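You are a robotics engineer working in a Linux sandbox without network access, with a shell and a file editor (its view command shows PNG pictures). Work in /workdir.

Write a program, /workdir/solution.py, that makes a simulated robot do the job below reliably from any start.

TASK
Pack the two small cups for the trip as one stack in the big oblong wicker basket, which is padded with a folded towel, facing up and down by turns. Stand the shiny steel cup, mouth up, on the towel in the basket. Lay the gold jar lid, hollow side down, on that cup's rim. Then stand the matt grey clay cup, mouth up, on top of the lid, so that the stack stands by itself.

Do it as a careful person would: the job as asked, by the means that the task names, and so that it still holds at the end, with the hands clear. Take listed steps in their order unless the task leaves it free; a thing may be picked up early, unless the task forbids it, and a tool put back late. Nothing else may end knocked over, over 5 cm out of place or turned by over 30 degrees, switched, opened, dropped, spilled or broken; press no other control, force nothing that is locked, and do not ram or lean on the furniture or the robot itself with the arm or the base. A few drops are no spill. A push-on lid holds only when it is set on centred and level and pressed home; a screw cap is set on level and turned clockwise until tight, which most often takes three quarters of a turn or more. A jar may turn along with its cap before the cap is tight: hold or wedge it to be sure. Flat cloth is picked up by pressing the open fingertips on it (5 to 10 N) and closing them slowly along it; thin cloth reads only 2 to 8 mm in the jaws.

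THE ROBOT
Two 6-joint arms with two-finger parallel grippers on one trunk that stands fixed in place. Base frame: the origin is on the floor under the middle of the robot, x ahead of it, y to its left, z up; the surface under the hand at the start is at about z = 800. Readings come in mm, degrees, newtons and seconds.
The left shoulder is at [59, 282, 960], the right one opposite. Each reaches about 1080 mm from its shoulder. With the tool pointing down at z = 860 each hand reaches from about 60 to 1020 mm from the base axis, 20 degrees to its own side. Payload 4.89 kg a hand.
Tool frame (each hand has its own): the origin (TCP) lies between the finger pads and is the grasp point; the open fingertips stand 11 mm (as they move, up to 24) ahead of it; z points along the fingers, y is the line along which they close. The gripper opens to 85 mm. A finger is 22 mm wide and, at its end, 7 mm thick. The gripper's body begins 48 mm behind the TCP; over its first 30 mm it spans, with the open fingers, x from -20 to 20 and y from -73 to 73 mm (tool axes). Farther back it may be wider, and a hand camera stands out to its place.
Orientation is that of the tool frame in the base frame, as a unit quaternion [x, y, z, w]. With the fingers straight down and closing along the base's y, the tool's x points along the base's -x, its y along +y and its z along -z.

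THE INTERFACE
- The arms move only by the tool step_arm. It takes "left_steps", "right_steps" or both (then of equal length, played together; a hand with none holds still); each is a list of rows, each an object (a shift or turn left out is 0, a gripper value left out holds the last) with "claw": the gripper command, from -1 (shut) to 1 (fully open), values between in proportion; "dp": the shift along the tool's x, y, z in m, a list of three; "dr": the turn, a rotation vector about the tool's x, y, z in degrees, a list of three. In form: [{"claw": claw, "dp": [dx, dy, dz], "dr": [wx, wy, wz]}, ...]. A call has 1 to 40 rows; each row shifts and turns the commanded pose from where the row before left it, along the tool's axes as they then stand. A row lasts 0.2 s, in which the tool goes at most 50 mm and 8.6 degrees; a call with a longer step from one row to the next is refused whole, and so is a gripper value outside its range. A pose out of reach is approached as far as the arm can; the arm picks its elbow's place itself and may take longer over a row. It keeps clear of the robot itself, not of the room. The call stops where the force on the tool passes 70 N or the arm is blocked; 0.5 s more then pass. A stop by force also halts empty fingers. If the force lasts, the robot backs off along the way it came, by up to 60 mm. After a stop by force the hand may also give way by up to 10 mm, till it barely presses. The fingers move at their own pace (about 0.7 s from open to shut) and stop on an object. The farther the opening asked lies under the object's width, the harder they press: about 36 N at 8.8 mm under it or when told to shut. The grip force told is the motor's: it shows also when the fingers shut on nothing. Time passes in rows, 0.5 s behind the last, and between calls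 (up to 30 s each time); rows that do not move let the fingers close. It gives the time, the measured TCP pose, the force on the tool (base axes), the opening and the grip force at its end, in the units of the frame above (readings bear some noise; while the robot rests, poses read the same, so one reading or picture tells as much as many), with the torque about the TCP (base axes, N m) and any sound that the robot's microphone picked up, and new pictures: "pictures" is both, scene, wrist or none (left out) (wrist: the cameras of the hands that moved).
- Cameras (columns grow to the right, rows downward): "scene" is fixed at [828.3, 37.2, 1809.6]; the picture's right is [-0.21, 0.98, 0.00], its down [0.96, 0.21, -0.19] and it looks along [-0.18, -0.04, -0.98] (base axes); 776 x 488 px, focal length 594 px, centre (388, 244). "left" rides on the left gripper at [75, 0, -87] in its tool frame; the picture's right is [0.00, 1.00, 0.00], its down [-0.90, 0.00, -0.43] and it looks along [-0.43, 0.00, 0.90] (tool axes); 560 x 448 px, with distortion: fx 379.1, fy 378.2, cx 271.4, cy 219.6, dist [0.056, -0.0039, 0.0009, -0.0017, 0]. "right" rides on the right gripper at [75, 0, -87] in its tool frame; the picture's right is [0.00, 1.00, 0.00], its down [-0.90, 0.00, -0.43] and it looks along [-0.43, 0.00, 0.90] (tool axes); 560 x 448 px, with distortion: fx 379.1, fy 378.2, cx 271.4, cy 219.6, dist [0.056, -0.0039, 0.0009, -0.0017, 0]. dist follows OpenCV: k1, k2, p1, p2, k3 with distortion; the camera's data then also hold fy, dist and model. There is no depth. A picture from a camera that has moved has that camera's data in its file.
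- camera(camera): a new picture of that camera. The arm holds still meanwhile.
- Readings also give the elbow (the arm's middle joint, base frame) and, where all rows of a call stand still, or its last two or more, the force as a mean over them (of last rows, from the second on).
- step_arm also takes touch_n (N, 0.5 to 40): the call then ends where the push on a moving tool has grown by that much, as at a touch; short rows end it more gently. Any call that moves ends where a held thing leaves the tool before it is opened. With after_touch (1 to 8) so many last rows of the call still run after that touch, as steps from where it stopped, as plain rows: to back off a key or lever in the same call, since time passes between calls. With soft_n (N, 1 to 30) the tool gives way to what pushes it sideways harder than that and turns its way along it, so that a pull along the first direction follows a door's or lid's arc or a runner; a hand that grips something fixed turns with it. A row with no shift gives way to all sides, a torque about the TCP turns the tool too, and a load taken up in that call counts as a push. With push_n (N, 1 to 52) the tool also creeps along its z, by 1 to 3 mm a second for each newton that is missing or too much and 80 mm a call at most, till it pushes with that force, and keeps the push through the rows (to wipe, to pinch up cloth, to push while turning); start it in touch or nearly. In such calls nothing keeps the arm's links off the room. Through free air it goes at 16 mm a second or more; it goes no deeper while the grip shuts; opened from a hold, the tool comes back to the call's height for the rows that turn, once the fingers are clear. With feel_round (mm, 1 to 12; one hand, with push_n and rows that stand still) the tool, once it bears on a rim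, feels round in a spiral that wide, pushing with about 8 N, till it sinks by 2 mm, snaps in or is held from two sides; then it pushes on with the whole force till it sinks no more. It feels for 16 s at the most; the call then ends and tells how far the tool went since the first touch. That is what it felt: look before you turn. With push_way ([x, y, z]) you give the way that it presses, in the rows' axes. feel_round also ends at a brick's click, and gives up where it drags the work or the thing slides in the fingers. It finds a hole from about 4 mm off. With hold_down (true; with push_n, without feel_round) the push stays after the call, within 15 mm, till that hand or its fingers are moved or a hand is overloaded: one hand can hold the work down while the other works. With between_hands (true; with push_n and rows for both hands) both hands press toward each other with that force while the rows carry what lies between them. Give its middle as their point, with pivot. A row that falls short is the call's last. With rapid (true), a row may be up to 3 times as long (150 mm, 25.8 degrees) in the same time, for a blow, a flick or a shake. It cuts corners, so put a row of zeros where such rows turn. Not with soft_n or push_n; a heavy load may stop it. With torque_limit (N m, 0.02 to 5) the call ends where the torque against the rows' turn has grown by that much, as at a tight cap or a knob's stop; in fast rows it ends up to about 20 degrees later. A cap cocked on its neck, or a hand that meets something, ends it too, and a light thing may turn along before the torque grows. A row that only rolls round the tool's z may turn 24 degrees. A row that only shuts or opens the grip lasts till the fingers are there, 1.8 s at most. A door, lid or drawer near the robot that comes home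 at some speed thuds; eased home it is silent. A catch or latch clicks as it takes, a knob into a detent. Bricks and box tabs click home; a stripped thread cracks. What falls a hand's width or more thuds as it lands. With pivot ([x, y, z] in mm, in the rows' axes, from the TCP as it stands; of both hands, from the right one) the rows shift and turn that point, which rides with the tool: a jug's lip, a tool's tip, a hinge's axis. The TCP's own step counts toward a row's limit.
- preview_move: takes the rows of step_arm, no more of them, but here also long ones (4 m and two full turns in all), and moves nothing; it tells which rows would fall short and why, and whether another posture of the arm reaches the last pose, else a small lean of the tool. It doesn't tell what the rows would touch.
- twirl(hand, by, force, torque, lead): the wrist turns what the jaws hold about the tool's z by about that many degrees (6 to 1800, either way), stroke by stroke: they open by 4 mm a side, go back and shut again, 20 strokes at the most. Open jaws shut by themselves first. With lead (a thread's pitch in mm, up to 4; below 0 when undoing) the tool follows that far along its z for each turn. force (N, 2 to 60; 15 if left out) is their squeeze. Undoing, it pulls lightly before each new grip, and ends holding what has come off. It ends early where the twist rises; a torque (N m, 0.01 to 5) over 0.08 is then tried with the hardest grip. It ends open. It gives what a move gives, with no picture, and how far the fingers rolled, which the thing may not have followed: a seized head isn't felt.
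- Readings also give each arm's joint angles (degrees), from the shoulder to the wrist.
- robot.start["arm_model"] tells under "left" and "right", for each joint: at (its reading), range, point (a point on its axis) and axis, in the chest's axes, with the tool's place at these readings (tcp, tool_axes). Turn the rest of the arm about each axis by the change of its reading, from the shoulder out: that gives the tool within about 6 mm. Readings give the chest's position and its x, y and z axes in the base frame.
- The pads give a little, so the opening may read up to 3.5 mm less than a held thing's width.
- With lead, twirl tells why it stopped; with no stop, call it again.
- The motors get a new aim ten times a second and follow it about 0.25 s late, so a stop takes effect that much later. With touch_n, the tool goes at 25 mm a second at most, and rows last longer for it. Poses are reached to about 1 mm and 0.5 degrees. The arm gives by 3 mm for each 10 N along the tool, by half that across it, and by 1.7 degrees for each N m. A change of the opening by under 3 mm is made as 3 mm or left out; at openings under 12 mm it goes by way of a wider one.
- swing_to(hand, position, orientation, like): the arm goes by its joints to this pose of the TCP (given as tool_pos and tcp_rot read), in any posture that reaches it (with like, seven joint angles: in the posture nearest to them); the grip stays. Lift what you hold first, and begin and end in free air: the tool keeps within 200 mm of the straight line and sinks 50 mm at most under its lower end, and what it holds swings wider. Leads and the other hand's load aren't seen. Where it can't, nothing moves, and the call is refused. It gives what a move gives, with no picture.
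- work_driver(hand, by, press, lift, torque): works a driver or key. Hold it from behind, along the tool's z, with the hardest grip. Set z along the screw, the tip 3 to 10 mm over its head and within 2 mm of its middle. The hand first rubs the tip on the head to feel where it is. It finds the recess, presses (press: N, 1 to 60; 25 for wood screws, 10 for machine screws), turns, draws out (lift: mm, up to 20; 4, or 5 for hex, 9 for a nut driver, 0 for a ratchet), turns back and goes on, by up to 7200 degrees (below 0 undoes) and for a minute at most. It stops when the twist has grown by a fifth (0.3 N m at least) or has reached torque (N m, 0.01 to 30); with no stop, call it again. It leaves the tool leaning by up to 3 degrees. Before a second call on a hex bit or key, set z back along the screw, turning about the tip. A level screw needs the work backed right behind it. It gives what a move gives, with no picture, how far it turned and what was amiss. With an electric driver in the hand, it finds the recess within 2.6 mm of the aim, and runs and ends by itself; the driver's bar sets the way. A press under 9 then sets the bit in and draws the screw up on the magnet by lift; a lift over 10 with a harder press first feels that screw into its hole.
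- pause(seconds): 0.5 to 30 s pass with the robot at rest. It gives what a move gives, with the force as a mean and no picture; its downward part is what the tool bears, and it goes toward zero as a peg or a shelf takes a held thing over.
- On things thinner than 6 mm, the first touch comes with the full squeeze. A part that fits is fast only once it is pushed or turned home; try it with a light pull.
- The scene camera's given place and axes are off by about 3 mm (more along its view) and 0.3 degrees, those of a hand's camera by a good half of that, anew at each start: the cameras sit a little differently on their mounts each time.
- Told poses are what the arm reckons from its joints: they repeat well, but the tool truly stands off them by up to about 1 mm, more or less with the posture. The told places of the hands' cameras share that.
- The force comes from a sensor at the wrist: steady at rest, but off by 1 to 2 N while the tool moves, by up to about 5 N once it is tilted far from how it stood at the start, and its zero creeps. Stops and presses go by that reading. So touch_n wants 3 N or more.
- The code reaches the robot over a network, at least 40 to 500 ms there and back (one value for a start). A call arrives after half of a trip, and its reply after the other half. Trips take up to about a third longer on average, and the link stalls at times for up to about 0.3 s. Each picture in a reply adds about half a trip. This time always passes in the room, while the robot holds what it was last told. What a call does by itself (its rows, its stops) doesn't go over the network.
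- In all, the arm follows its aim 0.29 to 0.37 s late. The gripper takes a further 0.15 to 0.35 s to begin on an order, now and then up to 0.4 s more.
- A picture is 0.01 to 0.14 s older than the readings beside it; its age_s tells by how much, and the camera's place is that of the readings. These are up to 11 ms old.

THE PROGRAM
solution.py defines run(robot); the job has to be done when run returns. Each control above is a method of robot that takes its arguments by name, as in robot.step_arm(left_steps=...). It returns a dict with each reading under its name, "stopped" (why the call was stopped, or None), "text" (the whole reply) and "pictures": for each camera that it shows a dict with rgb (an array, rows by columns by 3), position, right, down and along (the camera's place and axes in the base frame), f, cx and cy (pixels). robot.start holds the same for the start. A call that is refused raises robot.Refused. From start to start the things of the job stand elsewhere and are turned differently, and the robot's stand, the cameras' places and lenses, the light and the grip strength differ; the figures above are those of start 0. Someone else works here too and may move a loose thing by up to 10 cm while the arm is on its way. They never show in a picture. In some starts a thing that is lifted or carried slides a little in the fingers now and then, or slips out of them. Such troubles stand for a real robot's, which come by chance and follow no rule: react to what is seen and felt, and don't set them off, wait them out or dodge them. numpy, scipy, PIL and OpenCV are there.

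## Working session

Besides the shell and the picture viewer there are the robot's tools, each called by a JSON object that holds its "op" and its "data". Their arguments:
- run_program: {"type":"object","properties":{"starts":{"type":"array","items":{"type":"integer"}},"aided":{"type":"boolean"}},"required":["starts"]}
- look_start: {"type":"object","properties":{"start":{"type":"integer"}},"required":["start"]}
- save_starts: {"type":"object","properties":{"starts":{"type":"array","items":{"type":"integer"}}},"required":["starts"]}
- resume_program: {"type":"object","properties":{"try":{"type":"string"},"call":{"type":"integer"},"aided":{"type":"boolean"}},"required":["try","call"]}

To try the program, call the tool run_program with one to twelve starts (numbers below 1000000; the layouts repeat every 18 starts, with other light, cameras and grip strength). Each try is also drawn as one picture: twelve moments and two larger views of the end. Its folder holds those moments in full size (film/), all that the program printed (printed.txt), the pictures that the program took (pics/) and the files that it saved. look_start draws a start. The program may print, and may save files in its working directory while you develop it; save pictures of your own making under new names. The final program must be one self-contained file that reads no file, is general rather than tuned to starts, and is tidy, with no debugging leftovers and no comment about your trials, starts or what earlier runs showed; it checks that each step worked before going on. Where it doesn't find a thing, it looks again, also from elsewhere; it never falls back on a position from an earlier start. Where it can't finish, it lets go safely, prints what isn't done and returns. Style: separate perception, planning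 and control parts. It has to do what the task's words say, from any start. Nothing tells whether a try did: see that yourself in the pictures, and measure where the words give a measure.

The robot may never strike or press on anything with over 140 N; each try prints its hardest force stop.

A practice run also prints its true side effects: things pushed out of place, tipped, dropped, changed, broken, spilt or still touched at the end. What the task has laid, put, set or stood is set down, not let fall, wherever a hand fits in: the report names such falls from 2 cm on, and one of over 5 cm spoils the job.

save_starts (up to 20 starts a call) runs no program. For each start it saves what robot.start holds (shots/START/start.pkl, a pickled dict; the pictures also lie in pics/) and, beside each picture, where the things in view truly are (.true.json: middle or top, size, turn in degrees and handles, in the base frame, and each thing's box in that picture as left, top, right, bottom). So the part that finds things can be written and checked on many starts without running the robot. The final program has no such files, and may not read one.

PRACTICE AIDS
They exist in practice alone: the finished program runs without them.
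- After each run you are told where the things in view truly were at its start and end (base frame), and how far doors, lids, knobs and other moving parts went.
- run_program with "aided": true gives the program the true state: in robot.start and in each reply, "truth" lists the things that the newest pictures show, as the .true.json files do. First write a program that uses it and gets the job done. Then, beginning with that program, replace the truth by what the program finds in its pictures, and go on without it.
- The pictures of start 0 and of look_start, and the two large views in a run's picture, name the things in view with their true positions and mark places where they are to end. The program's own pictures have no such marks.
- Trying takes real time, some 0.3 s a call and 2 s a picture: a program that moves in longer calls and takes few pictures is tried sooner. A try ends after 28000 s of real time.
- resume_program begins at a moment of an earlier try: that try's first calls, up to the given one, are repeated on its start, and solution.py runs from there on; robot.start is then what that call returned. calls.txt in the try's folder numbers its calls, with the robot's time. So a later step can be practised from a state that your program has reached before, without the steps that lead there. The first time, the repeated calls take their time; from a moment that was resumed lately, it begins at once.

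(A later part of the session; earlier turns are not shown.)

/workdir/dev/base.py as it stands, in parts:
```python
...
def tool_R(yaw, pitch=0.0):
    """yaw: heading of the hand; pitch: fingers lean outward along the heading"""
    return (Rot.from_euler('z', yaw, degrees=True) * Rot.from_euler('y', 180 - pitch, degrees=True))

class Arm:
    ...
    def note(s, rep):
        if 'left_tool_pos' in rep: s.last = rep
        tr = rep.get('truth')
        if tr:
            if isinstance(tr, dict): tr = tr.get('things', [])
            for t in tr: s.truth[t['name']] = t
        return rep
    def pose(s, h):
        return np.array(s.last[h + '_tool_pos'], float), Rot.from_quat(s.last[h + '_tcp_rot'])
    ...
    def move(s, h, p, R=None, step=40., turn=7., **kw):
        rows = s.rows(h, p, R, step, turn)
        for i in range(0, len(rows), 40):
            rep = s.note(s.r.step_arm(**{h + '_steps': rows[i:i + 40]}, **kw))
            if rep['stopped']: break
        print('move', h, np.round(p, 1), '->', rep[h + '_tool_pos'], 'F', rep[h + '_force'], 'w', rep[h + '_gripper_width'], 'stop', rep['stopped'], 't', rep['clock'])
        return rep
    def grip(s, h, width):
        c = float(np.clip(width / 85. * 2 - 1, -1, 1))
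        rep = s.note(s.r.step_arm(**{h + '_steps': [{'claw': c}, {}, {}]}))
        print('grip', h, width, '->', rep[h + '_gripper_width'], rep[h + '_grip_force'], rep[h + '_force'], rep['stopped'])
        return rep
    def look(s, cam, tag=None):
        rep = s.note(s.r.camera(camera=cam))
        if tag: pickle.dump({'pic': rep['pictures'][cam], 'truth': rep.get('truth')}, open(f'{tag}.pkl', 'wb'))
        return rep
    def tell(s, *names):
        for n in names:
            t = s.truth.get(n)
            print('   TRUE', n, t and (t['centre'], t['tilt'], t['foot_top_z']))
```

```bash
cd /workdir; ls runs/002_start0 runs/002_start0/pics runs/002_start0/film; head -c 2500 runs/002_start0/printed.txt; cat runs/002_start0/calls.txt | head -30; cat > dev/sheet.py <<'EOF'
import sys, numpy as np, pickle
from PIL import Image, ImageDraw
def sheet(files, out, cols=3, scale=1.0):
    ims=[]
    for f in files:
        im = Image.fromarray(pickle.load(open(f,'rb'))['pic']['rgb']) if f.endswith('pkl') else Image.open(f).convert('RGB')
        if scale!=1: im=im.resize((int(im.width*scale),int(im.height*scale)),Image.LANCZOS)
        ImageDraw.Draw(im).text((4,4),'/'.join(f.split('/')[-3:]),fill=(255,255,0)); ims.append(im)
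    W=max(i.width for i in ims);H=max(i.height for i in ims)
    o=Image.new('RGB',(W*min(cols,len(ims)),H*((len(ims)+cols-1)//cols)))
    for k,i in enumerate(ims): o.paste(i,((k%cols)*W,(k//cols)*H))
    o.save(out)
if __name__=='__main__':
    sheet(sys.argv[4:],sys.argv[1],int(sys.argv[2]),float(sys.argv[3]))
EOF
cd runs/002_start0; python3 ../../dev/sheet.py ../../tmp/a.png 3 1 lid950.pkl steel900.pkl clay900.pkl lidheld.pkl lidon.pkl after.pkl
```

```text
runs/002_start0:
after.pkl
calls.txt
clay900.pkl
film
film.png
lid850.pkl
lid950.pkl
lidheld.pkl
lidon.pkl
lidover.pkl
pics
printed.txt
solution.py
steel900.pkl

runs/002_start0/film:
00_0s.png
01_6s.png
02_6s.png
03_11s.png
04_11s.png
05_17s.png
06_17s.png
07_23s.png
08_23s.png
09_28s.png
10_28s.png
11_30s.png

runs/002_start0/pics:
000_left.json
000_left.png
000_right.json
000_right.png
000_scene.json
000_scene.png
002_right.json
002_right.png
005_right.json
005_right.png
007_right.json
007_right.png
011_right.json
011_right.png
018_right.json
018_right.png
020_right.json
020_right.png
023_right.json
023_right.png
025_right.json
025_right.png
028_right.json
028_right.png
030_right.json
030_right.png
<class 'list'> [{'name': 'dosing cup', 'centre': [850.0, -50.0, 830.0], 'size': [68.0, 66.0, 60.0], 'yaw': 0.0, 'tilt': 0, 'foot_top_z': [800.0, 860.0]}, {'name': 'folded tea towel', 'centre': [800.0, 230.0, 816.0], 'size': [158.0, 164.0, 17.0], 'yaw': 0.0, 'tilt': 0, 'foot_top_z': [807.0, 825.0]}, {'name': 'lid',
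move right [750. -30. 950.] -> [750.0, -31.3, 950.5] F [0.1, -0.1, 0.0] w 85.1 stop None t 3.7
clock: 3.7
left_tool_pos: [602.7, 282.3, 1055.9]
left_tcp_rot: [0.0, 1.0, 0.0, 0.0]
left_force: [0.2, -0.3, 0.3]
left_moment: [0.04, 0.03, -0.01]
left_gripper_width: 85.1
left_grip_force: 0.0
left_joint angles: [0.4, 8.1, 0.0, 94.0, 102.2, 90.0, 0.4]
left_elbow: [120.1, 412.7, 1380.9]
right_tool_pos: [750.0, -31.3, 950.5]
right_tcp_rot: [-0.173, 0.985, -0.001, 0.002]
right_force: [0.1, -0.1, 0.0]
right_moment: [0.02, 0.02, 0.02]
right_gripper_width: 85.1
right_grip_force: 0.1
right_joint angles: [19.7, 43.9, 0.0, 56.9, 101.0, 90.2, -0.2]
right_elbow: [335.1, -313.8, 1266.2]
right joints allow a turn about the tool's z of: [170.0, -170.0]
chest position: [0.0, -0.1, 960.1]
chest axes: [[1.0, 0.0, 0.0], [0.0, 1.0, 0.0], [0.0, 0.0, 1.0]]
dict_keys(['stopped', 'text', 'taken', 'truth', 'pictures'])
taken
move right [850. -50. 900.] -> [849.5, -48.7, 899.7] F [0.2, -0.6, 0.8] w 85.1 stop None t 6.2
move right [ 850. -150.  900.] -> [851.0, -149.7, 900.2] F [0.3, 0.3, -0.1] w 85.1 stop None t 7.9
right hand would fall short: row 1 (row 1: joint 3 at its end (1 is at the shoulder); short by 32.0 mm and 0.0 degrees; no clear posture reaches the last pose from here; it does with the tool turned by [10.0, -28.0, 0.0] degrees about the base axes)
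move right [750. -30. 900.] -> [749.1, -29.1, 899.8] F [0.4, 0.2, -0.2] w 85.1 stop None t 9.9
move right [750. -30. 850.] -> [750.6, -30.2, 849.9] F [0.0, 0.2, 0.3] w 85.1 stop None t 11.2
grip right 72 -> 72.4 0.1 [-0.1, -0.1, 0.6] None
move right [750. -30. 800.] -> [749.7, -30.5, 815.6] F [-0.2, -0.1, 1.1] w 72.4 stop stopped in row 9 (right hand): the force on the tool changed by as much as was asked; the commanded pose now lies on the row's line, as far along as the tool got t 15.6
clock: 15.6
left_tool_pos: [602.6, 282.3, 1056.0]
left_tcp_rot: [0.0, 1.0, 0.0, 0.0]
left_force: [0.1, 0.1, 0.0]
left_moment: [-0.01, 0.02, 0.0]
left_gripper_width: 85.1
left_grip_force: 0.1
left_joint angles: [0.4, 8.1, 0.0, 94.0, 102.2, 90.0, 0.4]
left_elbow: [120.1, 412.7, 1380.9]
right_tool_pos: [749.7, -30.5, 815.6]
right_tcp_rot: [-1 3.7 s step_arm
2 3.8 s camera
3 6.2 s step_arm
4 6.3 s camera
5 7.9 s step_arm
6 8.1 s camera
7 8.3 s preview_move
8 9.9 s step_arm
9 11.2 s step_arm
10 11.3 s camera
11 13.2 s step_arm
12 15.6 s step_arm
13 16.6 s step_arm
14 19.3 s step_arm
15 19.5 s camera
16 21.1 s step_arm
17 21.2 s camera
18 22.7 s step_arm
19 22.9 s camera
20 26.4 s step_arm
21 26.5 s camera
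22 28.4 s step_arm
23 28.6 s camera
24 29.8 s step_arm
25 29.9 s camera
```

View /workdir/tmp/a.png

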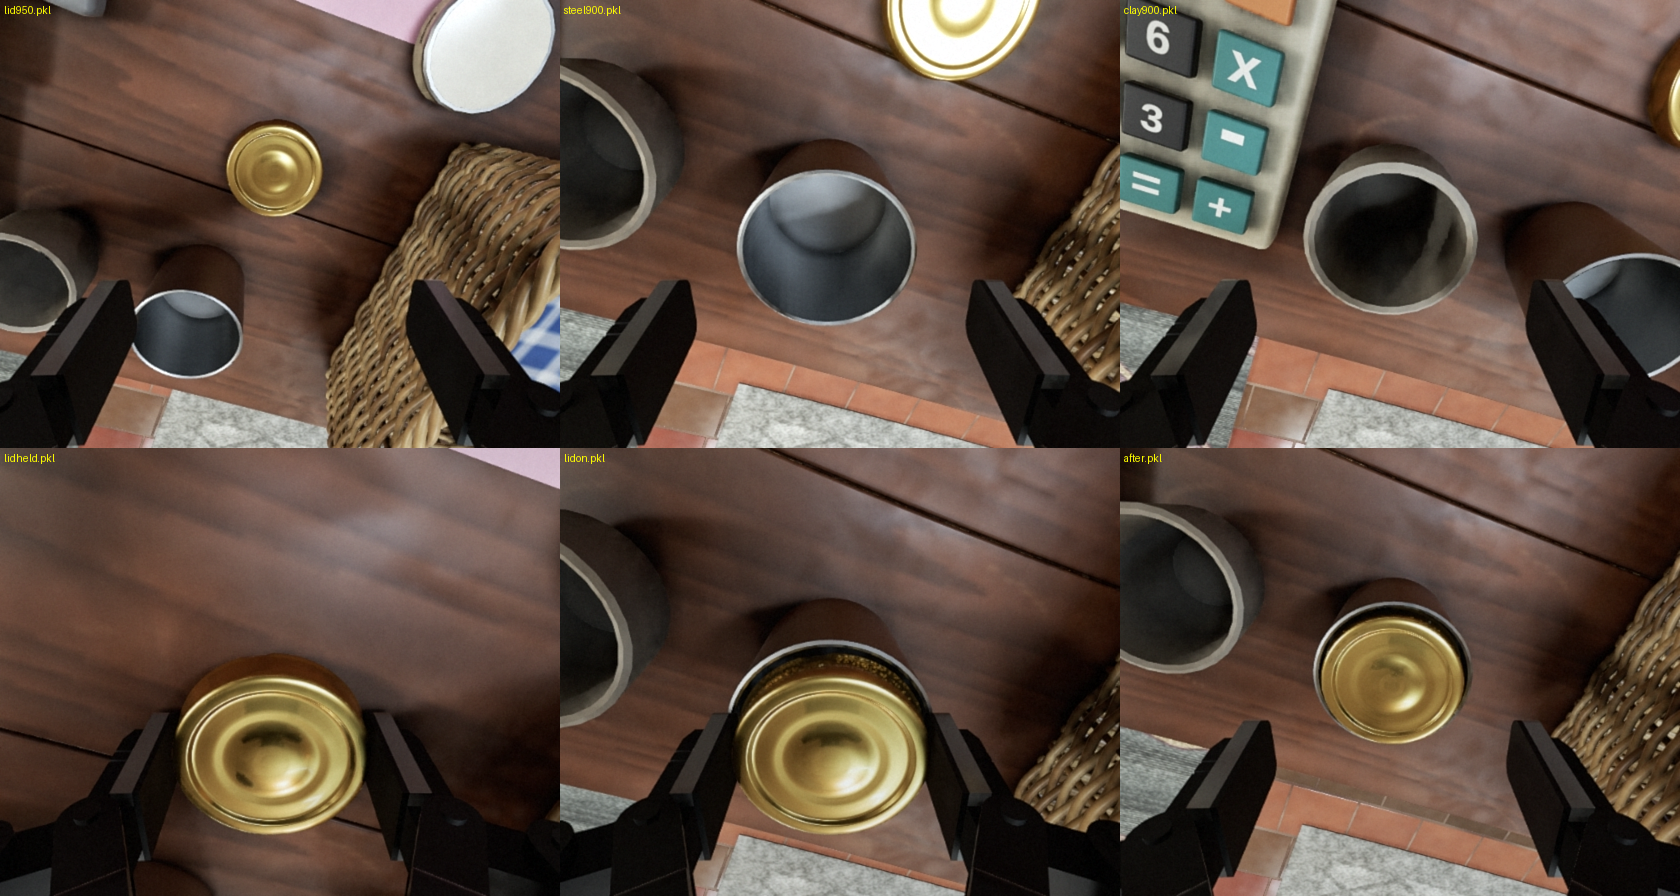

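```bash
cd /workdir; cat > dev/e2.py <<'EOF'
def run(robot):
    a = Arm(robot)
    steel = np.array(a.truth['dosing cup']['centre']); lid = np.array(a.truth['lid']['centre']); clay = np.array(a.truth['unfired clay cup']['centre'])
    h = 'right'
    R = tool_R(20, 0)
    def fine(p, R):
        a.move(h, p, R); a.move(h, p, R)
    a.move(h, [lid[0], lid[1], 900], R)
    a.grip(h, 72)
    fine([lid[0], lid[1], 824], R)
    a.grip(h, 55)
    a.move(h, [lid[0], lid[1], 900], R)
    a.move(h, [steel[0], steel[1], 900], R); a.look(h, 'lidover'); a.tell('lid')
    for yaw, dx, dy in [(20,0,0),(20,1,0),(20,2,0),(20,3,0),(20,-1,0),(20,-2,0),(20,-3,0),(20,0,1),(20,0,2),(20,0,-1),(20,0,-2),(26,0,0),(32,0,0),(38,0,0)]:
        R = tool_R(yaw, 0)
        print('=====', yaw, dx, dy)
        fine([steel[0]+dx, steel[1]+dy, 888], R)
        rep = a.move(h, [steel[0]+dx, steel[1]+dy, 865], R, step=1, touch_n=3)
        p, _ = a.pose(h); print('    lid bottom at', p[2] - 24, rep['right_moment'])
        a.move(h, [p[0], p[1], 888], R)
    R = tool_R(20, 0)
    fine([steel[0], steel[1], 888], R)
    rep = a.move(h, [steel[0], steel[1], 865], R, step=1, touch_n=3); a.look(h, 'lidon'); a.tell('lid', 'dosing cup')
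    a.grip(h, 75); a.look(h); a.tell('lid', 'dosing cup')
    a.move(h, [steel[0], steel[1], 920], R); a.look(h, 'after'); a.tell('lid', 'dosing cup')
    a.grip(h, 85)
    a.move(h, [clay[0], clay[1], 920], R)
    fine([clay[0], clay[1], 845], R)
    a.grip(h, 60); 
    a.move(h, [clay[0], clay[1], 940], R)
    print(robot.pause(seconds=1)['right_force'])
    fine([steel[0], steel[1], 925], R)
    a.look(h, 'clayheld'); a.tell('unfired clay cup')
    a.move(h, [steel[0], steel[1], 890], R, step=1, touch_n=3)
    a.grip(h, 85)
    a.move(h, [steel[0], steel[1], 980], R); a.look(h, 'end'); a.tell('lid', 'dosing cup', 'unfired clay cup')
    robot.pause(seconds=20); a.look(h);  a.tell('lid', 'dosing cup', 'unfired clay cup')
EOF
cat dev/base.py dev/e2.py > solution.py
```

```text
(no output)
```

{"op": "run_program", "data": {"starts": [0], "aided": true}}

```text
start 0: the program ran to its end; ended at 132 s after 88 calls; force stops 0; side effects: none; picture: runs/003_start0/film.png
truly, at the start (base frame, mm): dosing cup middle [850.0, -50.0, 830.0], turned 0.0 degrees; folded tea towel middle [800.0, 230.0, 816.0], turned 0.0 degrees; lid middle [750.0, -30.0, 807.0], turned 0.0 degrees; unfired clay cup middle [850.0, -150.0, 828.0], turned 0.0 degrees; banding wheel head middle [557.0, 270.0, 885.0], turned to -0.0 degrees (shut 0.0, open 360.0); banding wheel middle [550.0, 270.0, 830.0], turned 90.0 degrees; stapler arm middle [470.0, -319.0, 841.0], turned to -0.0 degrees (shut 0.0, open 9.0); plain terracotta pot middle [500.0, 430.0, 846.0], turned 0.0 degrees; cone of red wool middle [690.0, 470.0, 865.0], turned 0.0 degrees; wicker basket middle [800.0, 230.0, 865.0], turned 90.0 degrees; stapler middle [470.0, -320.0, 816.0], turned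 90.0 degrees; tape dispenser middle [570.0, -320.0, 836.0], turned 95.0 degrees; card reader middle [620.0, -183.0, 827.0], turned 90.0 degrees; slip brush middle [453.0, 130.0, 804.0], turned 0.0 degrees; card reader five key middle [661.0, -183.0, 831.0], slid to -0.0 (shut 0.0, open 2.0); white slip tin middle [650.0, 50.0, 809.0], turned 0.0 degrees
truly, at the end (base frame, mm): dosing cup middle [850.0, -50.0, 830.0], turned 0.0 degrees; folded tea towel middle [800.0, 230.0, 816.0], turned 0.0 degrees; lid middle [850.0, -50.0, 860.0], turned 0.0 degrees; unfired clay cup middle [845.0, -50.0, 894.0], turned 0.0 degrees; banding wheel head middle [557.0, 270.0, 885.0], turned to -0.0 degrees (shut 0.0, open 360.0); calculator minus key middle [842.0, -224.0, 824.0], slid to -0.0 (shut 0.0, open 3.0); calculator plus key middle [873.0, -224.0, 824.0], slid to -0.0 (shut 0.0, open 3.0); calculator times key middle [811.0, -223.0, 824.0], slid to -0.0 (shut 0.0, open 3.0); banding wheel middle [550.0, 270.0, 830.0], turned 90.0 degrees; calculator 3 key middle [842.0, -255.0, 824.0], slid to -0.0 (shut 0.0, open 3.0); calculator equals key middle [873.0, -255.0, 824.0], slid to -0.0 (shut 0.0, open 3.0); calculator 6 key middle [811.0, -254.0, 824.0], slid to -0.0 (shut 0.0, open 3.0); plain terracotta pot middle [500.0, 430.0, 846.0], turned 0.0 degrees; white slip tin middle [650.0, 50.0, 809.0], turned 0.0 degrees; desk calculator middle [800.0, -270.0, 816.0], turned 90.0 degrees; calculator 2 key middle [842.0, -286.0, 824.0], slid to -0.0 (shut 0.0, open 3.0)
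truly, parts that move: banding wheel head turns from 0 (shut) to 360 (open) degrees: -0 at the start, -0 to -0 on the way, -0 at the end; stapler arm turns from 0 (shut) to 9 (open) degrees: -0 at the start, -0 to -0 on the way, -0 at the end; card reader five key slides from 0 (shut) to 2 (open) mm: -0 at the start, -0 to -0 on the way, -0 at the end; card reader enter key slides from 0 (shut) to 2 (open) mm: -0 at the start, -0 to -0 on the way, -0 at the end; card reader cancel key slides from 0 (shut) to 2 (open) mm: -0 at the start, -0 to -0 on the way, -0 at the end; calculator clear key slides from 0 (shut) to 3 (open) mm: -0 at the start, -0 to -0 on the way, -0 at the end; calculator times key slides from 0 (shut) to 3 (open) mm: -0 at the start, -0 to -0 on the way, -0 at the end; calculator minus key slides from 0 (shut) to 3 (open) mm: -0 at the start, -0 to -0 on the way, -0 at the end
3.0
move right [850. -50. 888.] -> [849.7, -50.3, 887.7] F [-0.2, 0.0, -0.3] w 60.7 stop None t 84.4
move right [850. -50. 888.] -> [850.4, -50.2, 888.4] F [-0.3, -0.2, -0.1] w 60.7 stop None t 85.3
move right [850. -50. 865.] -> [850.3, -50.1, 885.1] F [0.0, -0.3, 0.6] w 60.7 stop stopped in row 7 (right hand): the force on the tool changed by as much as was asked; the commanded pose now lies on the row's line, as far along as the tool got t 87.5
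   TRUE lid ([850.0, -50.0, 867.0], 0, [860.0, 874.0])
   TRUE dosing cup ([850.0, -50.0, 830.0], 0, [800.0, 860.0])
grip right 75 -> 74.8 0.1 [0.0, 0.0, -0.1] None
   TRUE lid ([849.0, -50.0, 864.0], 13, [849.0, 879.0])
   TRUE dosing cup ([850.0, -50.0, 830.0], 0, [800.0, 860.0])
move right [850. -50. 920.] -> [850.1, -50.1, 919.3] F [0.1, -0.1, -0.6] w 74.8 stop None t 90.5
   TRUE lid ([849.0, -50.0, 864.0], 13, [849.0, 879.0])
   TRUE dosing cup ([850.0, -50.0, 830.0], 0, [800.0, 860.0])
grip right 85 -> 84.7 0.1 [0.1, -0.3, -0.8] None
move right [ 850. -150.  920.] -> [849.5, -150.7, 920.7] F [0.3, 0.2, -0.5] w 84.7 stop None t 94.0
move right [ 850. -150.  845.] -> [849.9, -148.9, 845.1] F [-0.1, -0.2, 0.1] w 84.7 stop None t 95.2
move right [ 850. -150.  845.] -> [850.4, -150.2, 845.0] F [0.3, -0.1, 0.2] w 84.7 stop None t 96.2
grip right 60 -> 67.1 23.5 [0.5, 0.1, 0.5] None
move right [ 850. -150.  940.] -> [850.4, -150.3, 940.0] F [0.0, 0.2, -1.6] w 67.1 stop None t 99.4
[0.3, 0.3, -2.2]
move right [850. -50. 925.] -> [850.1, -51.1, 924.2] F [0.1, -0.2, -1.1] w 67.1 stop None t 103.3
move right [850. -50. 925.] -> [849.5, -48.9, 926.1] F [0.2, 0.0, -1.8] w 67.1 stop None t 105.2
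   TRUE unfired clay cup ([849.0, -49.0, 908.0], 0, [881.0, 936.0])
move right [850. -50. 890.] -> [849.6, -48.9, 920.5] F [0.1, -0.4, -1.1] w 67.1 stop stopped in row 8 (right hand): the force on the tool changed by as much as was asked; the commanded pose now lies on the row's line, as far along as the tool got t 107.8
grip right 85 -> 85.1 0.1 [0.0, -0.2, -0.5] None
move right [850. -50. 980.] -> [850.0, -49.9, 979.9] F [0.5, -0.2, -0.1] w 85.1 stop None t 110.7
   TRUE lid ([850.0, -50.0, 860.0], 3, [851.0, 869.0])
   TRUE dosing cup ([850.0, -50.0, 830.0], 0, [800.0, 860.0])
   TRUE unfired clay cup ([845.0, -50.0, 894.0], 3, [865.0, 924.0])
   TRUE lid ([850.0, -50.0, 860.0], 3, [851.0, 869.0])
   TRUE dosing cup ([850.0, -50.0, 830.0], 0, [800.0, 860.0])
   TRUE unfired clay cup ([845.0, -50.0, 894.0], 3, [865.0, 924.0])
```

```bash
cd /workdir/runs/003_start0; grep -E "=====|lid bottom|stopped|TRUE" printed.txt | cut -c1-100; python3 ../../dev/sheet.py ../../tmp/a.png 2 1 lidon.pkl after.pkl clayheld.pkl end.pkl
```

```text
   TRUE lid ([850.0, -50.0, 882.0], 1, [874.0, 889.0])
===== 20 0 0
move right [850. -50. 865.] -> [849.8, -50.1, 878.9] F [0.5, -0.7, 1.1] w 60.7 stop stopped in row 1
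    lid bottom at 854.9 [0.08, 0.04, 0.03]
===== 20 1 0
move right [851. -50. 865.] -> [851.2, -49.3, 885.1] F [0.4, -0.5, 1.0] w 60.7 stop stopped in row 7
    lid bottom at 861.1 [0.05, 0.05, 0.04]
===== 20 2 0
move right [852. -50. 865.] -> [851.2, -49.8, 885.4] F [0.1, -0.1, 1.4] w 60.7 stop stopped in row 6
    lid bottom at 861.4 [0.03, 0.0, 0.03]
===== 20 3 0
move right [853. -50. 865.] -> [852.8, -50.2, 885.5] F [0.6, -0.1, 1.1] w 60.7 stop stopped in row 6
    lid bottom at 861.5 [0.01, 0.06, 0.02]
===== 20 -1 0
move right [849. -50. 865.] -> [848.7, -49.8, 885.2] F [0.4, -0.4, 0.3] w 60.7 stop stopped in row 6
    lid bottom at 861.2 [0.05, 0.05, 0.01]
===== 20 -2 0
move right [848. -50. 865.] -> [847.5, -50.2, 885.3] F [0.4, -0.3, 0.9] w 60.7 stop stopped in row 6
    lid bottom at 861.3 [0.05, 0.04, 0.02]
===== 20 -3 0
move right [847. -50. 865.] -> [847.2, -48.8, 885.0] F [-0.1, -0.2, 0.8] w 60.7 stop stopped in row 
    lid bottom at 861.0 [0.01, 0.0, 0.05]
===== 20 0 1
move right [850. -49. 865.] -> [849.8, -49.0, 885.0] F [-0.3, -0.3, 0.8] w 60.7 stop stopped in row 
    lid bottom at 861.0 [0.05, -0.01, 0.02]
===== 20 0 2
move right [850. -48. 865.] -> [849.9, -48.3, 885.4] F [0.0, -0.5, 0.5] w 60.7 stop stopped in row 7
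    lid bottom at 861.4 [0.06, -0.01, 0.03]
===== 20 0 -1
move right [850. -51. 865.] -> [849.4, -50.6, 885.1] F [0.1, 0.1, 1.0] w 60.7 stop stopped in row 6 
    lid bottom at 861.1 [-0.03, 0.03, 0.04]
===== 20 0 -2
move right [850. -52. 865.] -> [850.6, -51.4, 885.2] F [0.3, 0.4, 0.9] w 60.7 stop stopped in row 6 
    lid bottom at 861.2 [-0.04, 0.08, 0.02]
===== 26 0 0
move right [850. -50. 865.] -> [850.3, -50.6, 885.2] F [-0.1, 0.6, 1.1] w 60.7 stop stopped in row 6
    lid bottom at 861.2 [-0.09, 0.0, 0.02]
===== 32 0 0
move right [850. -50. 865.] -> [850.1, -50.5, 885.3] F [-0.1, 0.1, 0.4] w 60.7 stop stopped in row 6
    lid bottom at 861.3 [0.03, -0.01, 0.02]
===== 38 0 0
move right [850. -50. 865.] -> [850.8, -50.2, 884.9] F [0.4, -0.2, 0.6] w 60.7 stop stopped in row 7
    lid bottom at 860.9 [0.01, 0.06, 0.02]
move right [850. -50. 865.] -> [850.3, -50.1, 885.1] F [0.0, -0.3, 0.6] w 60.7 stop stopped in row 7
   TRUE lid ([850.0, -50.0, 867.0], 0, [860.0, 874.0])
   TRUE dosing cup ([850.0, -50.0, 830.0], 0, [800.0, 860.0])
   TRUE lid ([849.0, -50.0, 864.0], 13, [849.0, 879.0])
   TRUE dosing cup ([850.0, -50.0, 830.0], 0, [800.0, 860.0])
   TRUE lid ([849.0, -50.0, 864.0], 13, [849.0, 879.0])
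   TRUE dosing cup ([850.0, -50.0, 830.0], 0, [800.0, 860.0])
   TRUE unfired clay cup ([849.0, -49.0, 908.0], 0, [881.0, 936.0])
move right [850. -50. 890.] -> [849.6, -48.9, 920.5] F [0.1, -0.4, -1.1] w 67.1 stop stopped in row 
   TRUE lid ([850.0, -50.0, 860.0], 3, [851.0, 869.0])
   TRUE dosing cup ([850.0, -50.0, 830.0], 0, [800.0, 860.0])
   TRUE unfired clay cup ([845.0, -50.0, 894.0], 3, [865.0, 924.0])
   TRUE lid ([850.0, -50.0, 860.0], 3, [851.0, 869.0])
   TRUE dosing cup ([850.0, -50.0, 830.0], 0, [800.0, 860.0])
   TRUE unfired clay cup ([845.0, -50.0, 894.0], 3, [865.0, 924.0])
```

View /workdir/tmp/a.png

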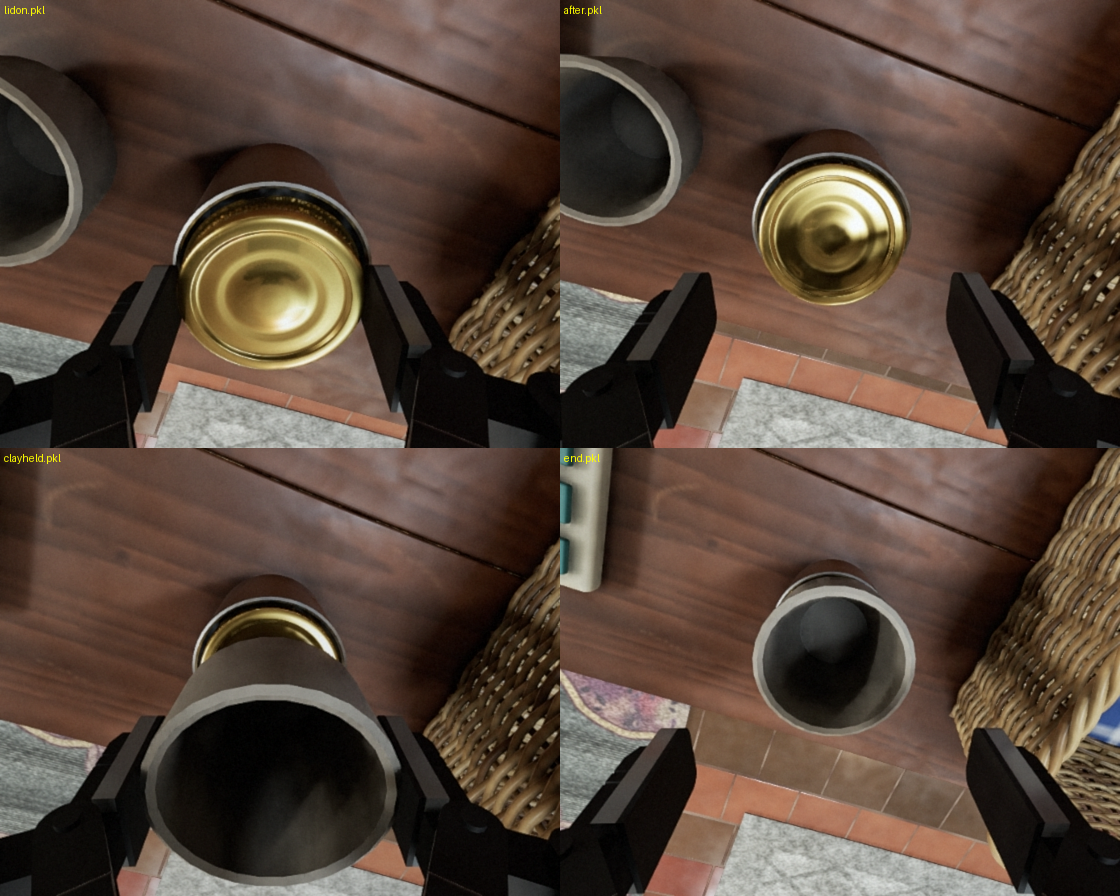

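View /workdir/runs/003_start0/film.png

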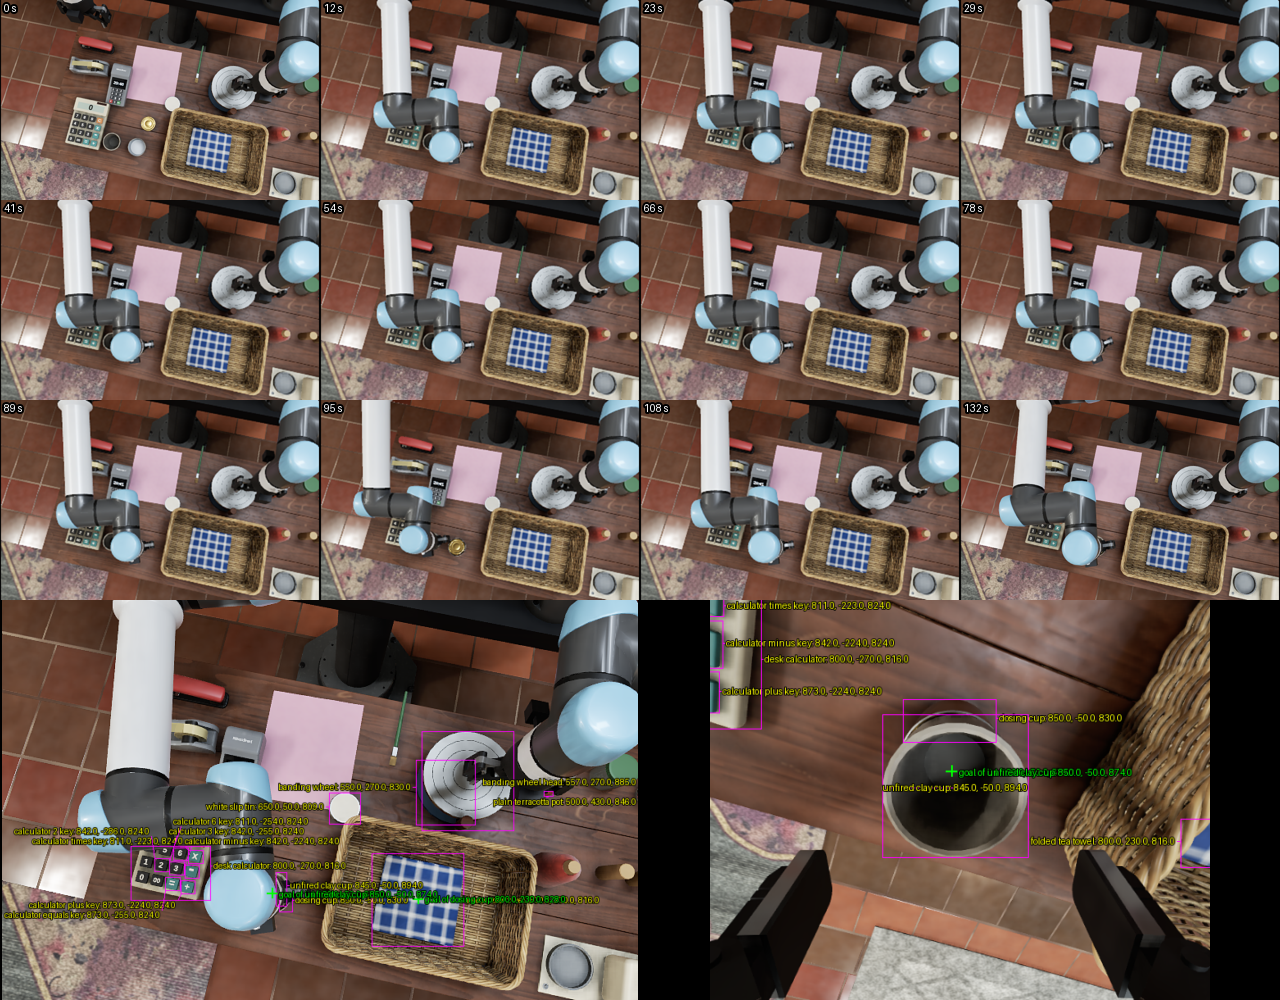

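```bash
cd /workdir; python3 -c "
import pickle, numpy as np, cv2
out=[]
for s,h in [(6,'right'),(8,'right'),(13,'right')]:
    d=pickle.load(open(f'shots/{s}/start.pkl','rb')); p=d['pictures']['scene']
    im=cv2.resize((255*(p['rgb']/255.)**0.55).astype(np.uint8),None,fx=2,fy=2,interpolation=cv2.INTER_CUBIC)
    t=np.array(d[h+'_tool_pos'])
    def pr(P):
        v=P-p['position']; z=v@p['along']; return (int(2*(p['cx']+p['f']*(v@p['right'])/z)),int(2*(p['cy']+p['f']*(v@p['down'])/z)))
    for x in range(-100,101,25):
        for z in range(0,201,25):
            cv2.circle(im,pr(t+[x,0,z]),2,(255,255,0) if x else (255,0,0),-1)
    c=pr(t+[0,0,80]); x0=max(0,c[0]-280); out.append(im[0:560,x0:x0+560])
cv2.imwrite('tmp/a.png',np.hstack(out)[...,::-1])
"
```

```text
(no output)
```

View /workdir/tmp/a.png

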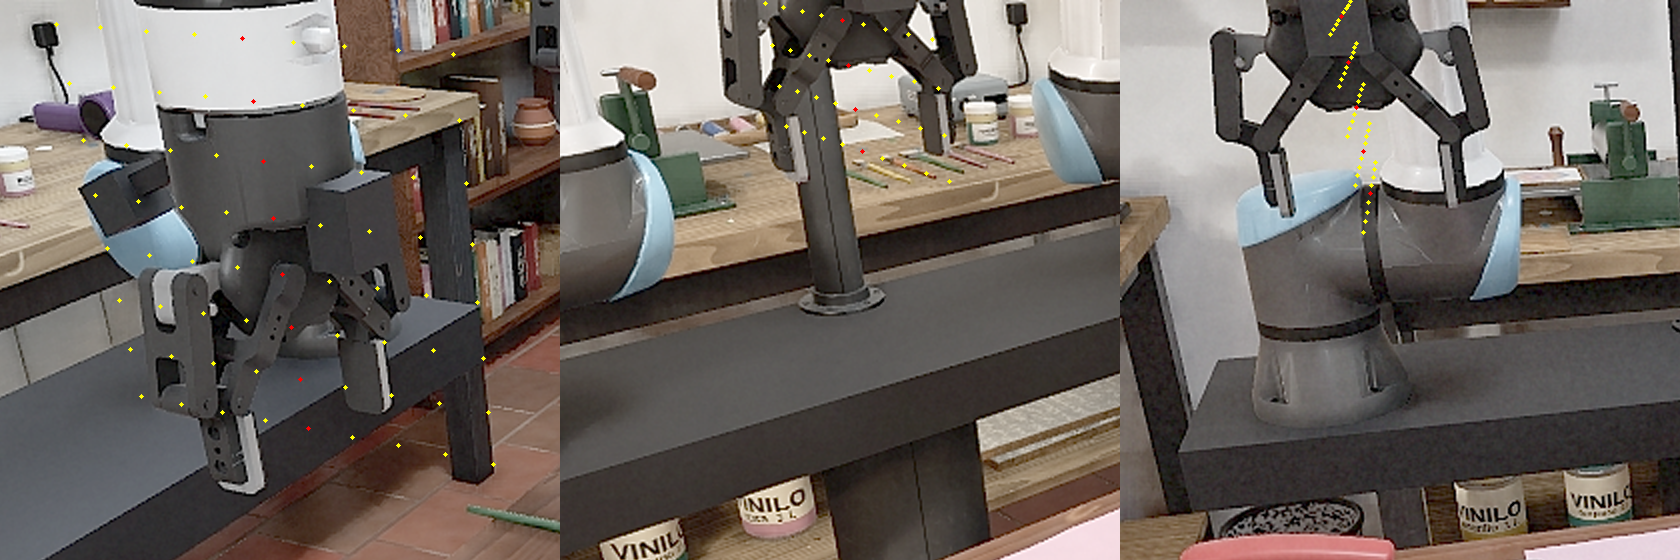

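```bash
cd /workdir; cat > dev/e3.py <<'EOF'
S, L, C, T = 'dosing cup', 'lid', 'unfired clay cup', 'folded tea towel'
BASE = {'left': np.array([60, 420.]), 'right': np.array([60, -420.])}
def heading(h, p):
    d = np.asarray(p)[:2] - BASE[h]; r = np.linalg.norm(d)
    return np.degrees(np.arctan2(d[1], d[0]) + (1 if h == 'left' else -1) * np.arcsin(134 / r))
def run(robot):
    a = Arm(robot); n = [0]
    def look(h, tag):
        n[0] += 1
        a.look(h, f'{n[0]:02d}_{h}_{tag}')
    def P(nm): return np.array(a.truth[nm]['centre'], float)
    H = {S: 60, L: 14, C: 55}; D = {S: 66, L: 61, C: 66}; G = {S: 50, L: 24, C: 45}
    def pick(h, nm, R):
        for k in range(3):
            p = P(nm); a.grip(h, 85)
            a.move(h, [p[0], p[1], 800 + H[nm] + 70], R); look(h, 'over'); a.tell(nm)
            if np.linalg.norm(P(nm) - p) > 3: print('!!!! MOVED', nm, p, P(nm), 'at hover'); continue
            a.move(h, [p[0], p[1], 800 + G[nm]], R, step=15); look(h, 'down'); a.tell(nm)
            if np.linalg.norm(P(nm) - p) > 3:
                print('!!!! MOVED', nm, p, P(nm), 'at down'); a.move(h, [p[0], p[1], 950], R); continue
            a.grip(h, D[nm] - 8)
            rep = a.move(h, [p[0], p[1], 800 + G[nm] + 75], R, step=20); look(h, 'lifted'); a.tell(nm)
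            if rep['stopped'] or rep[h + '_gripper_width'] < D[nm] - 6: print('!!!! LOST at lift', nm, rep['text'][-300:], a.truth[nm]); continue
            return True
        return False
    def carry(h, nm, p, R):
        rep = a.move(h, p, R, step=25)
        if rep['stopped'] or rep[h + '_gripper_width'] < D[nm] - 6:
            look(h, 'lost'); a.look('scene'); print('!!!! LOST in carry', nm, rep['text'][-300:], a.truth[nm]); return False
        return True
    def put(h, nm, p, z, R):
        a.move(h, [p[0], p[1], z + G[nm] + 15], R, step=15); look(h, 'before'); a.tell(nm)
        off = a.pose(h)[0] - P(nm); print('   offset', off)
        if np.linalg.norm(off - [0, 0, G[nm] - H[nm] / 2]) > 2.5 or a.truth[nm]['tilt'] > 2: print('!!!! SLID', nm, off - [0, 0, G[nm] - H[nm] / 2], a.truth[nm]['tilt'])
        a.move(h, [p[0], p[1], z + G[nm] - 15], R, step=2, touch_n=3)
        if nm == L:
            rep = a.note(robot.step_arm(**{h + '_steps': [{}] * 3}, push_n=6, feel_round=3, push_way=R.inv().apply([0, 0, -1]).tolist()))
            print('FEEL', rep[h + '_tool_pos'], rep[h + '_force'], rep['stopped'], rep['text'].split('\n')[-1], rep['clock']); look(h, 'felt'); a.tell(S, L)
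        a.grip(h, 85)
        q = a.pose(h)[0]
        a.move(h, q + [0, 0, 60], R); look(h, 'after'); a.tell(S, L, C)
    tw = P(T); spot = tw[:2] + [-110, -330]
    park = {'right': np.array([560, -350, 1050.]), 'left': np.array([600, 300, 1050.])}
    for nm in (S, L, C):
        print('######', nm)
        if nm != L:
            h = 'right'; R = tool_R(heading(h, P(nm)), 15)
            if not pick(h, nm, R): return
            if not carry(h, nm, [spot[0], spot[1], 800 + G[nm] + 75], R): return
            put(h, nm, spot, 800, R)
            a.move(h, park[h], tool_R(0, 0)); look(h, 'park')
        h = 'left'; R = tool_R(-30 if nm != L else -45, 10 if nm != L else 15)
        p = P(nm)
        a.move(h, [p[0] - 50, p[1] + 30, 1000], R); look(h, 'high')
        if not pick(h, nm, R): return
        p = a.pose(h)[0]
        if not carry(h, nm, [p[0] - 30, p[1], 945 + G[nm]], R): return
        tgt = tw if nm == S else P(S)
        if not carry(h, nm, [tgt[0], tgt[1], 945 + G[nm]], R): return
        look(h, 'above'); tgt = tw if nm == S else P(S)
        put(h, nm, tgt, {S: 825, L: 885, C: 892}[nm], R)
        a.move(h, [tgt[0] - 30, tgt[1], 1020], R); look(h, 'top')
        a.move(h, park[h], tool_R(0, 0))
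    a.look('scene'); print('FINAL'); a.tell(S, L, C)
EOF
cat dev/base.py dev/e3.py > solution.py
```

```text
(no output)
```

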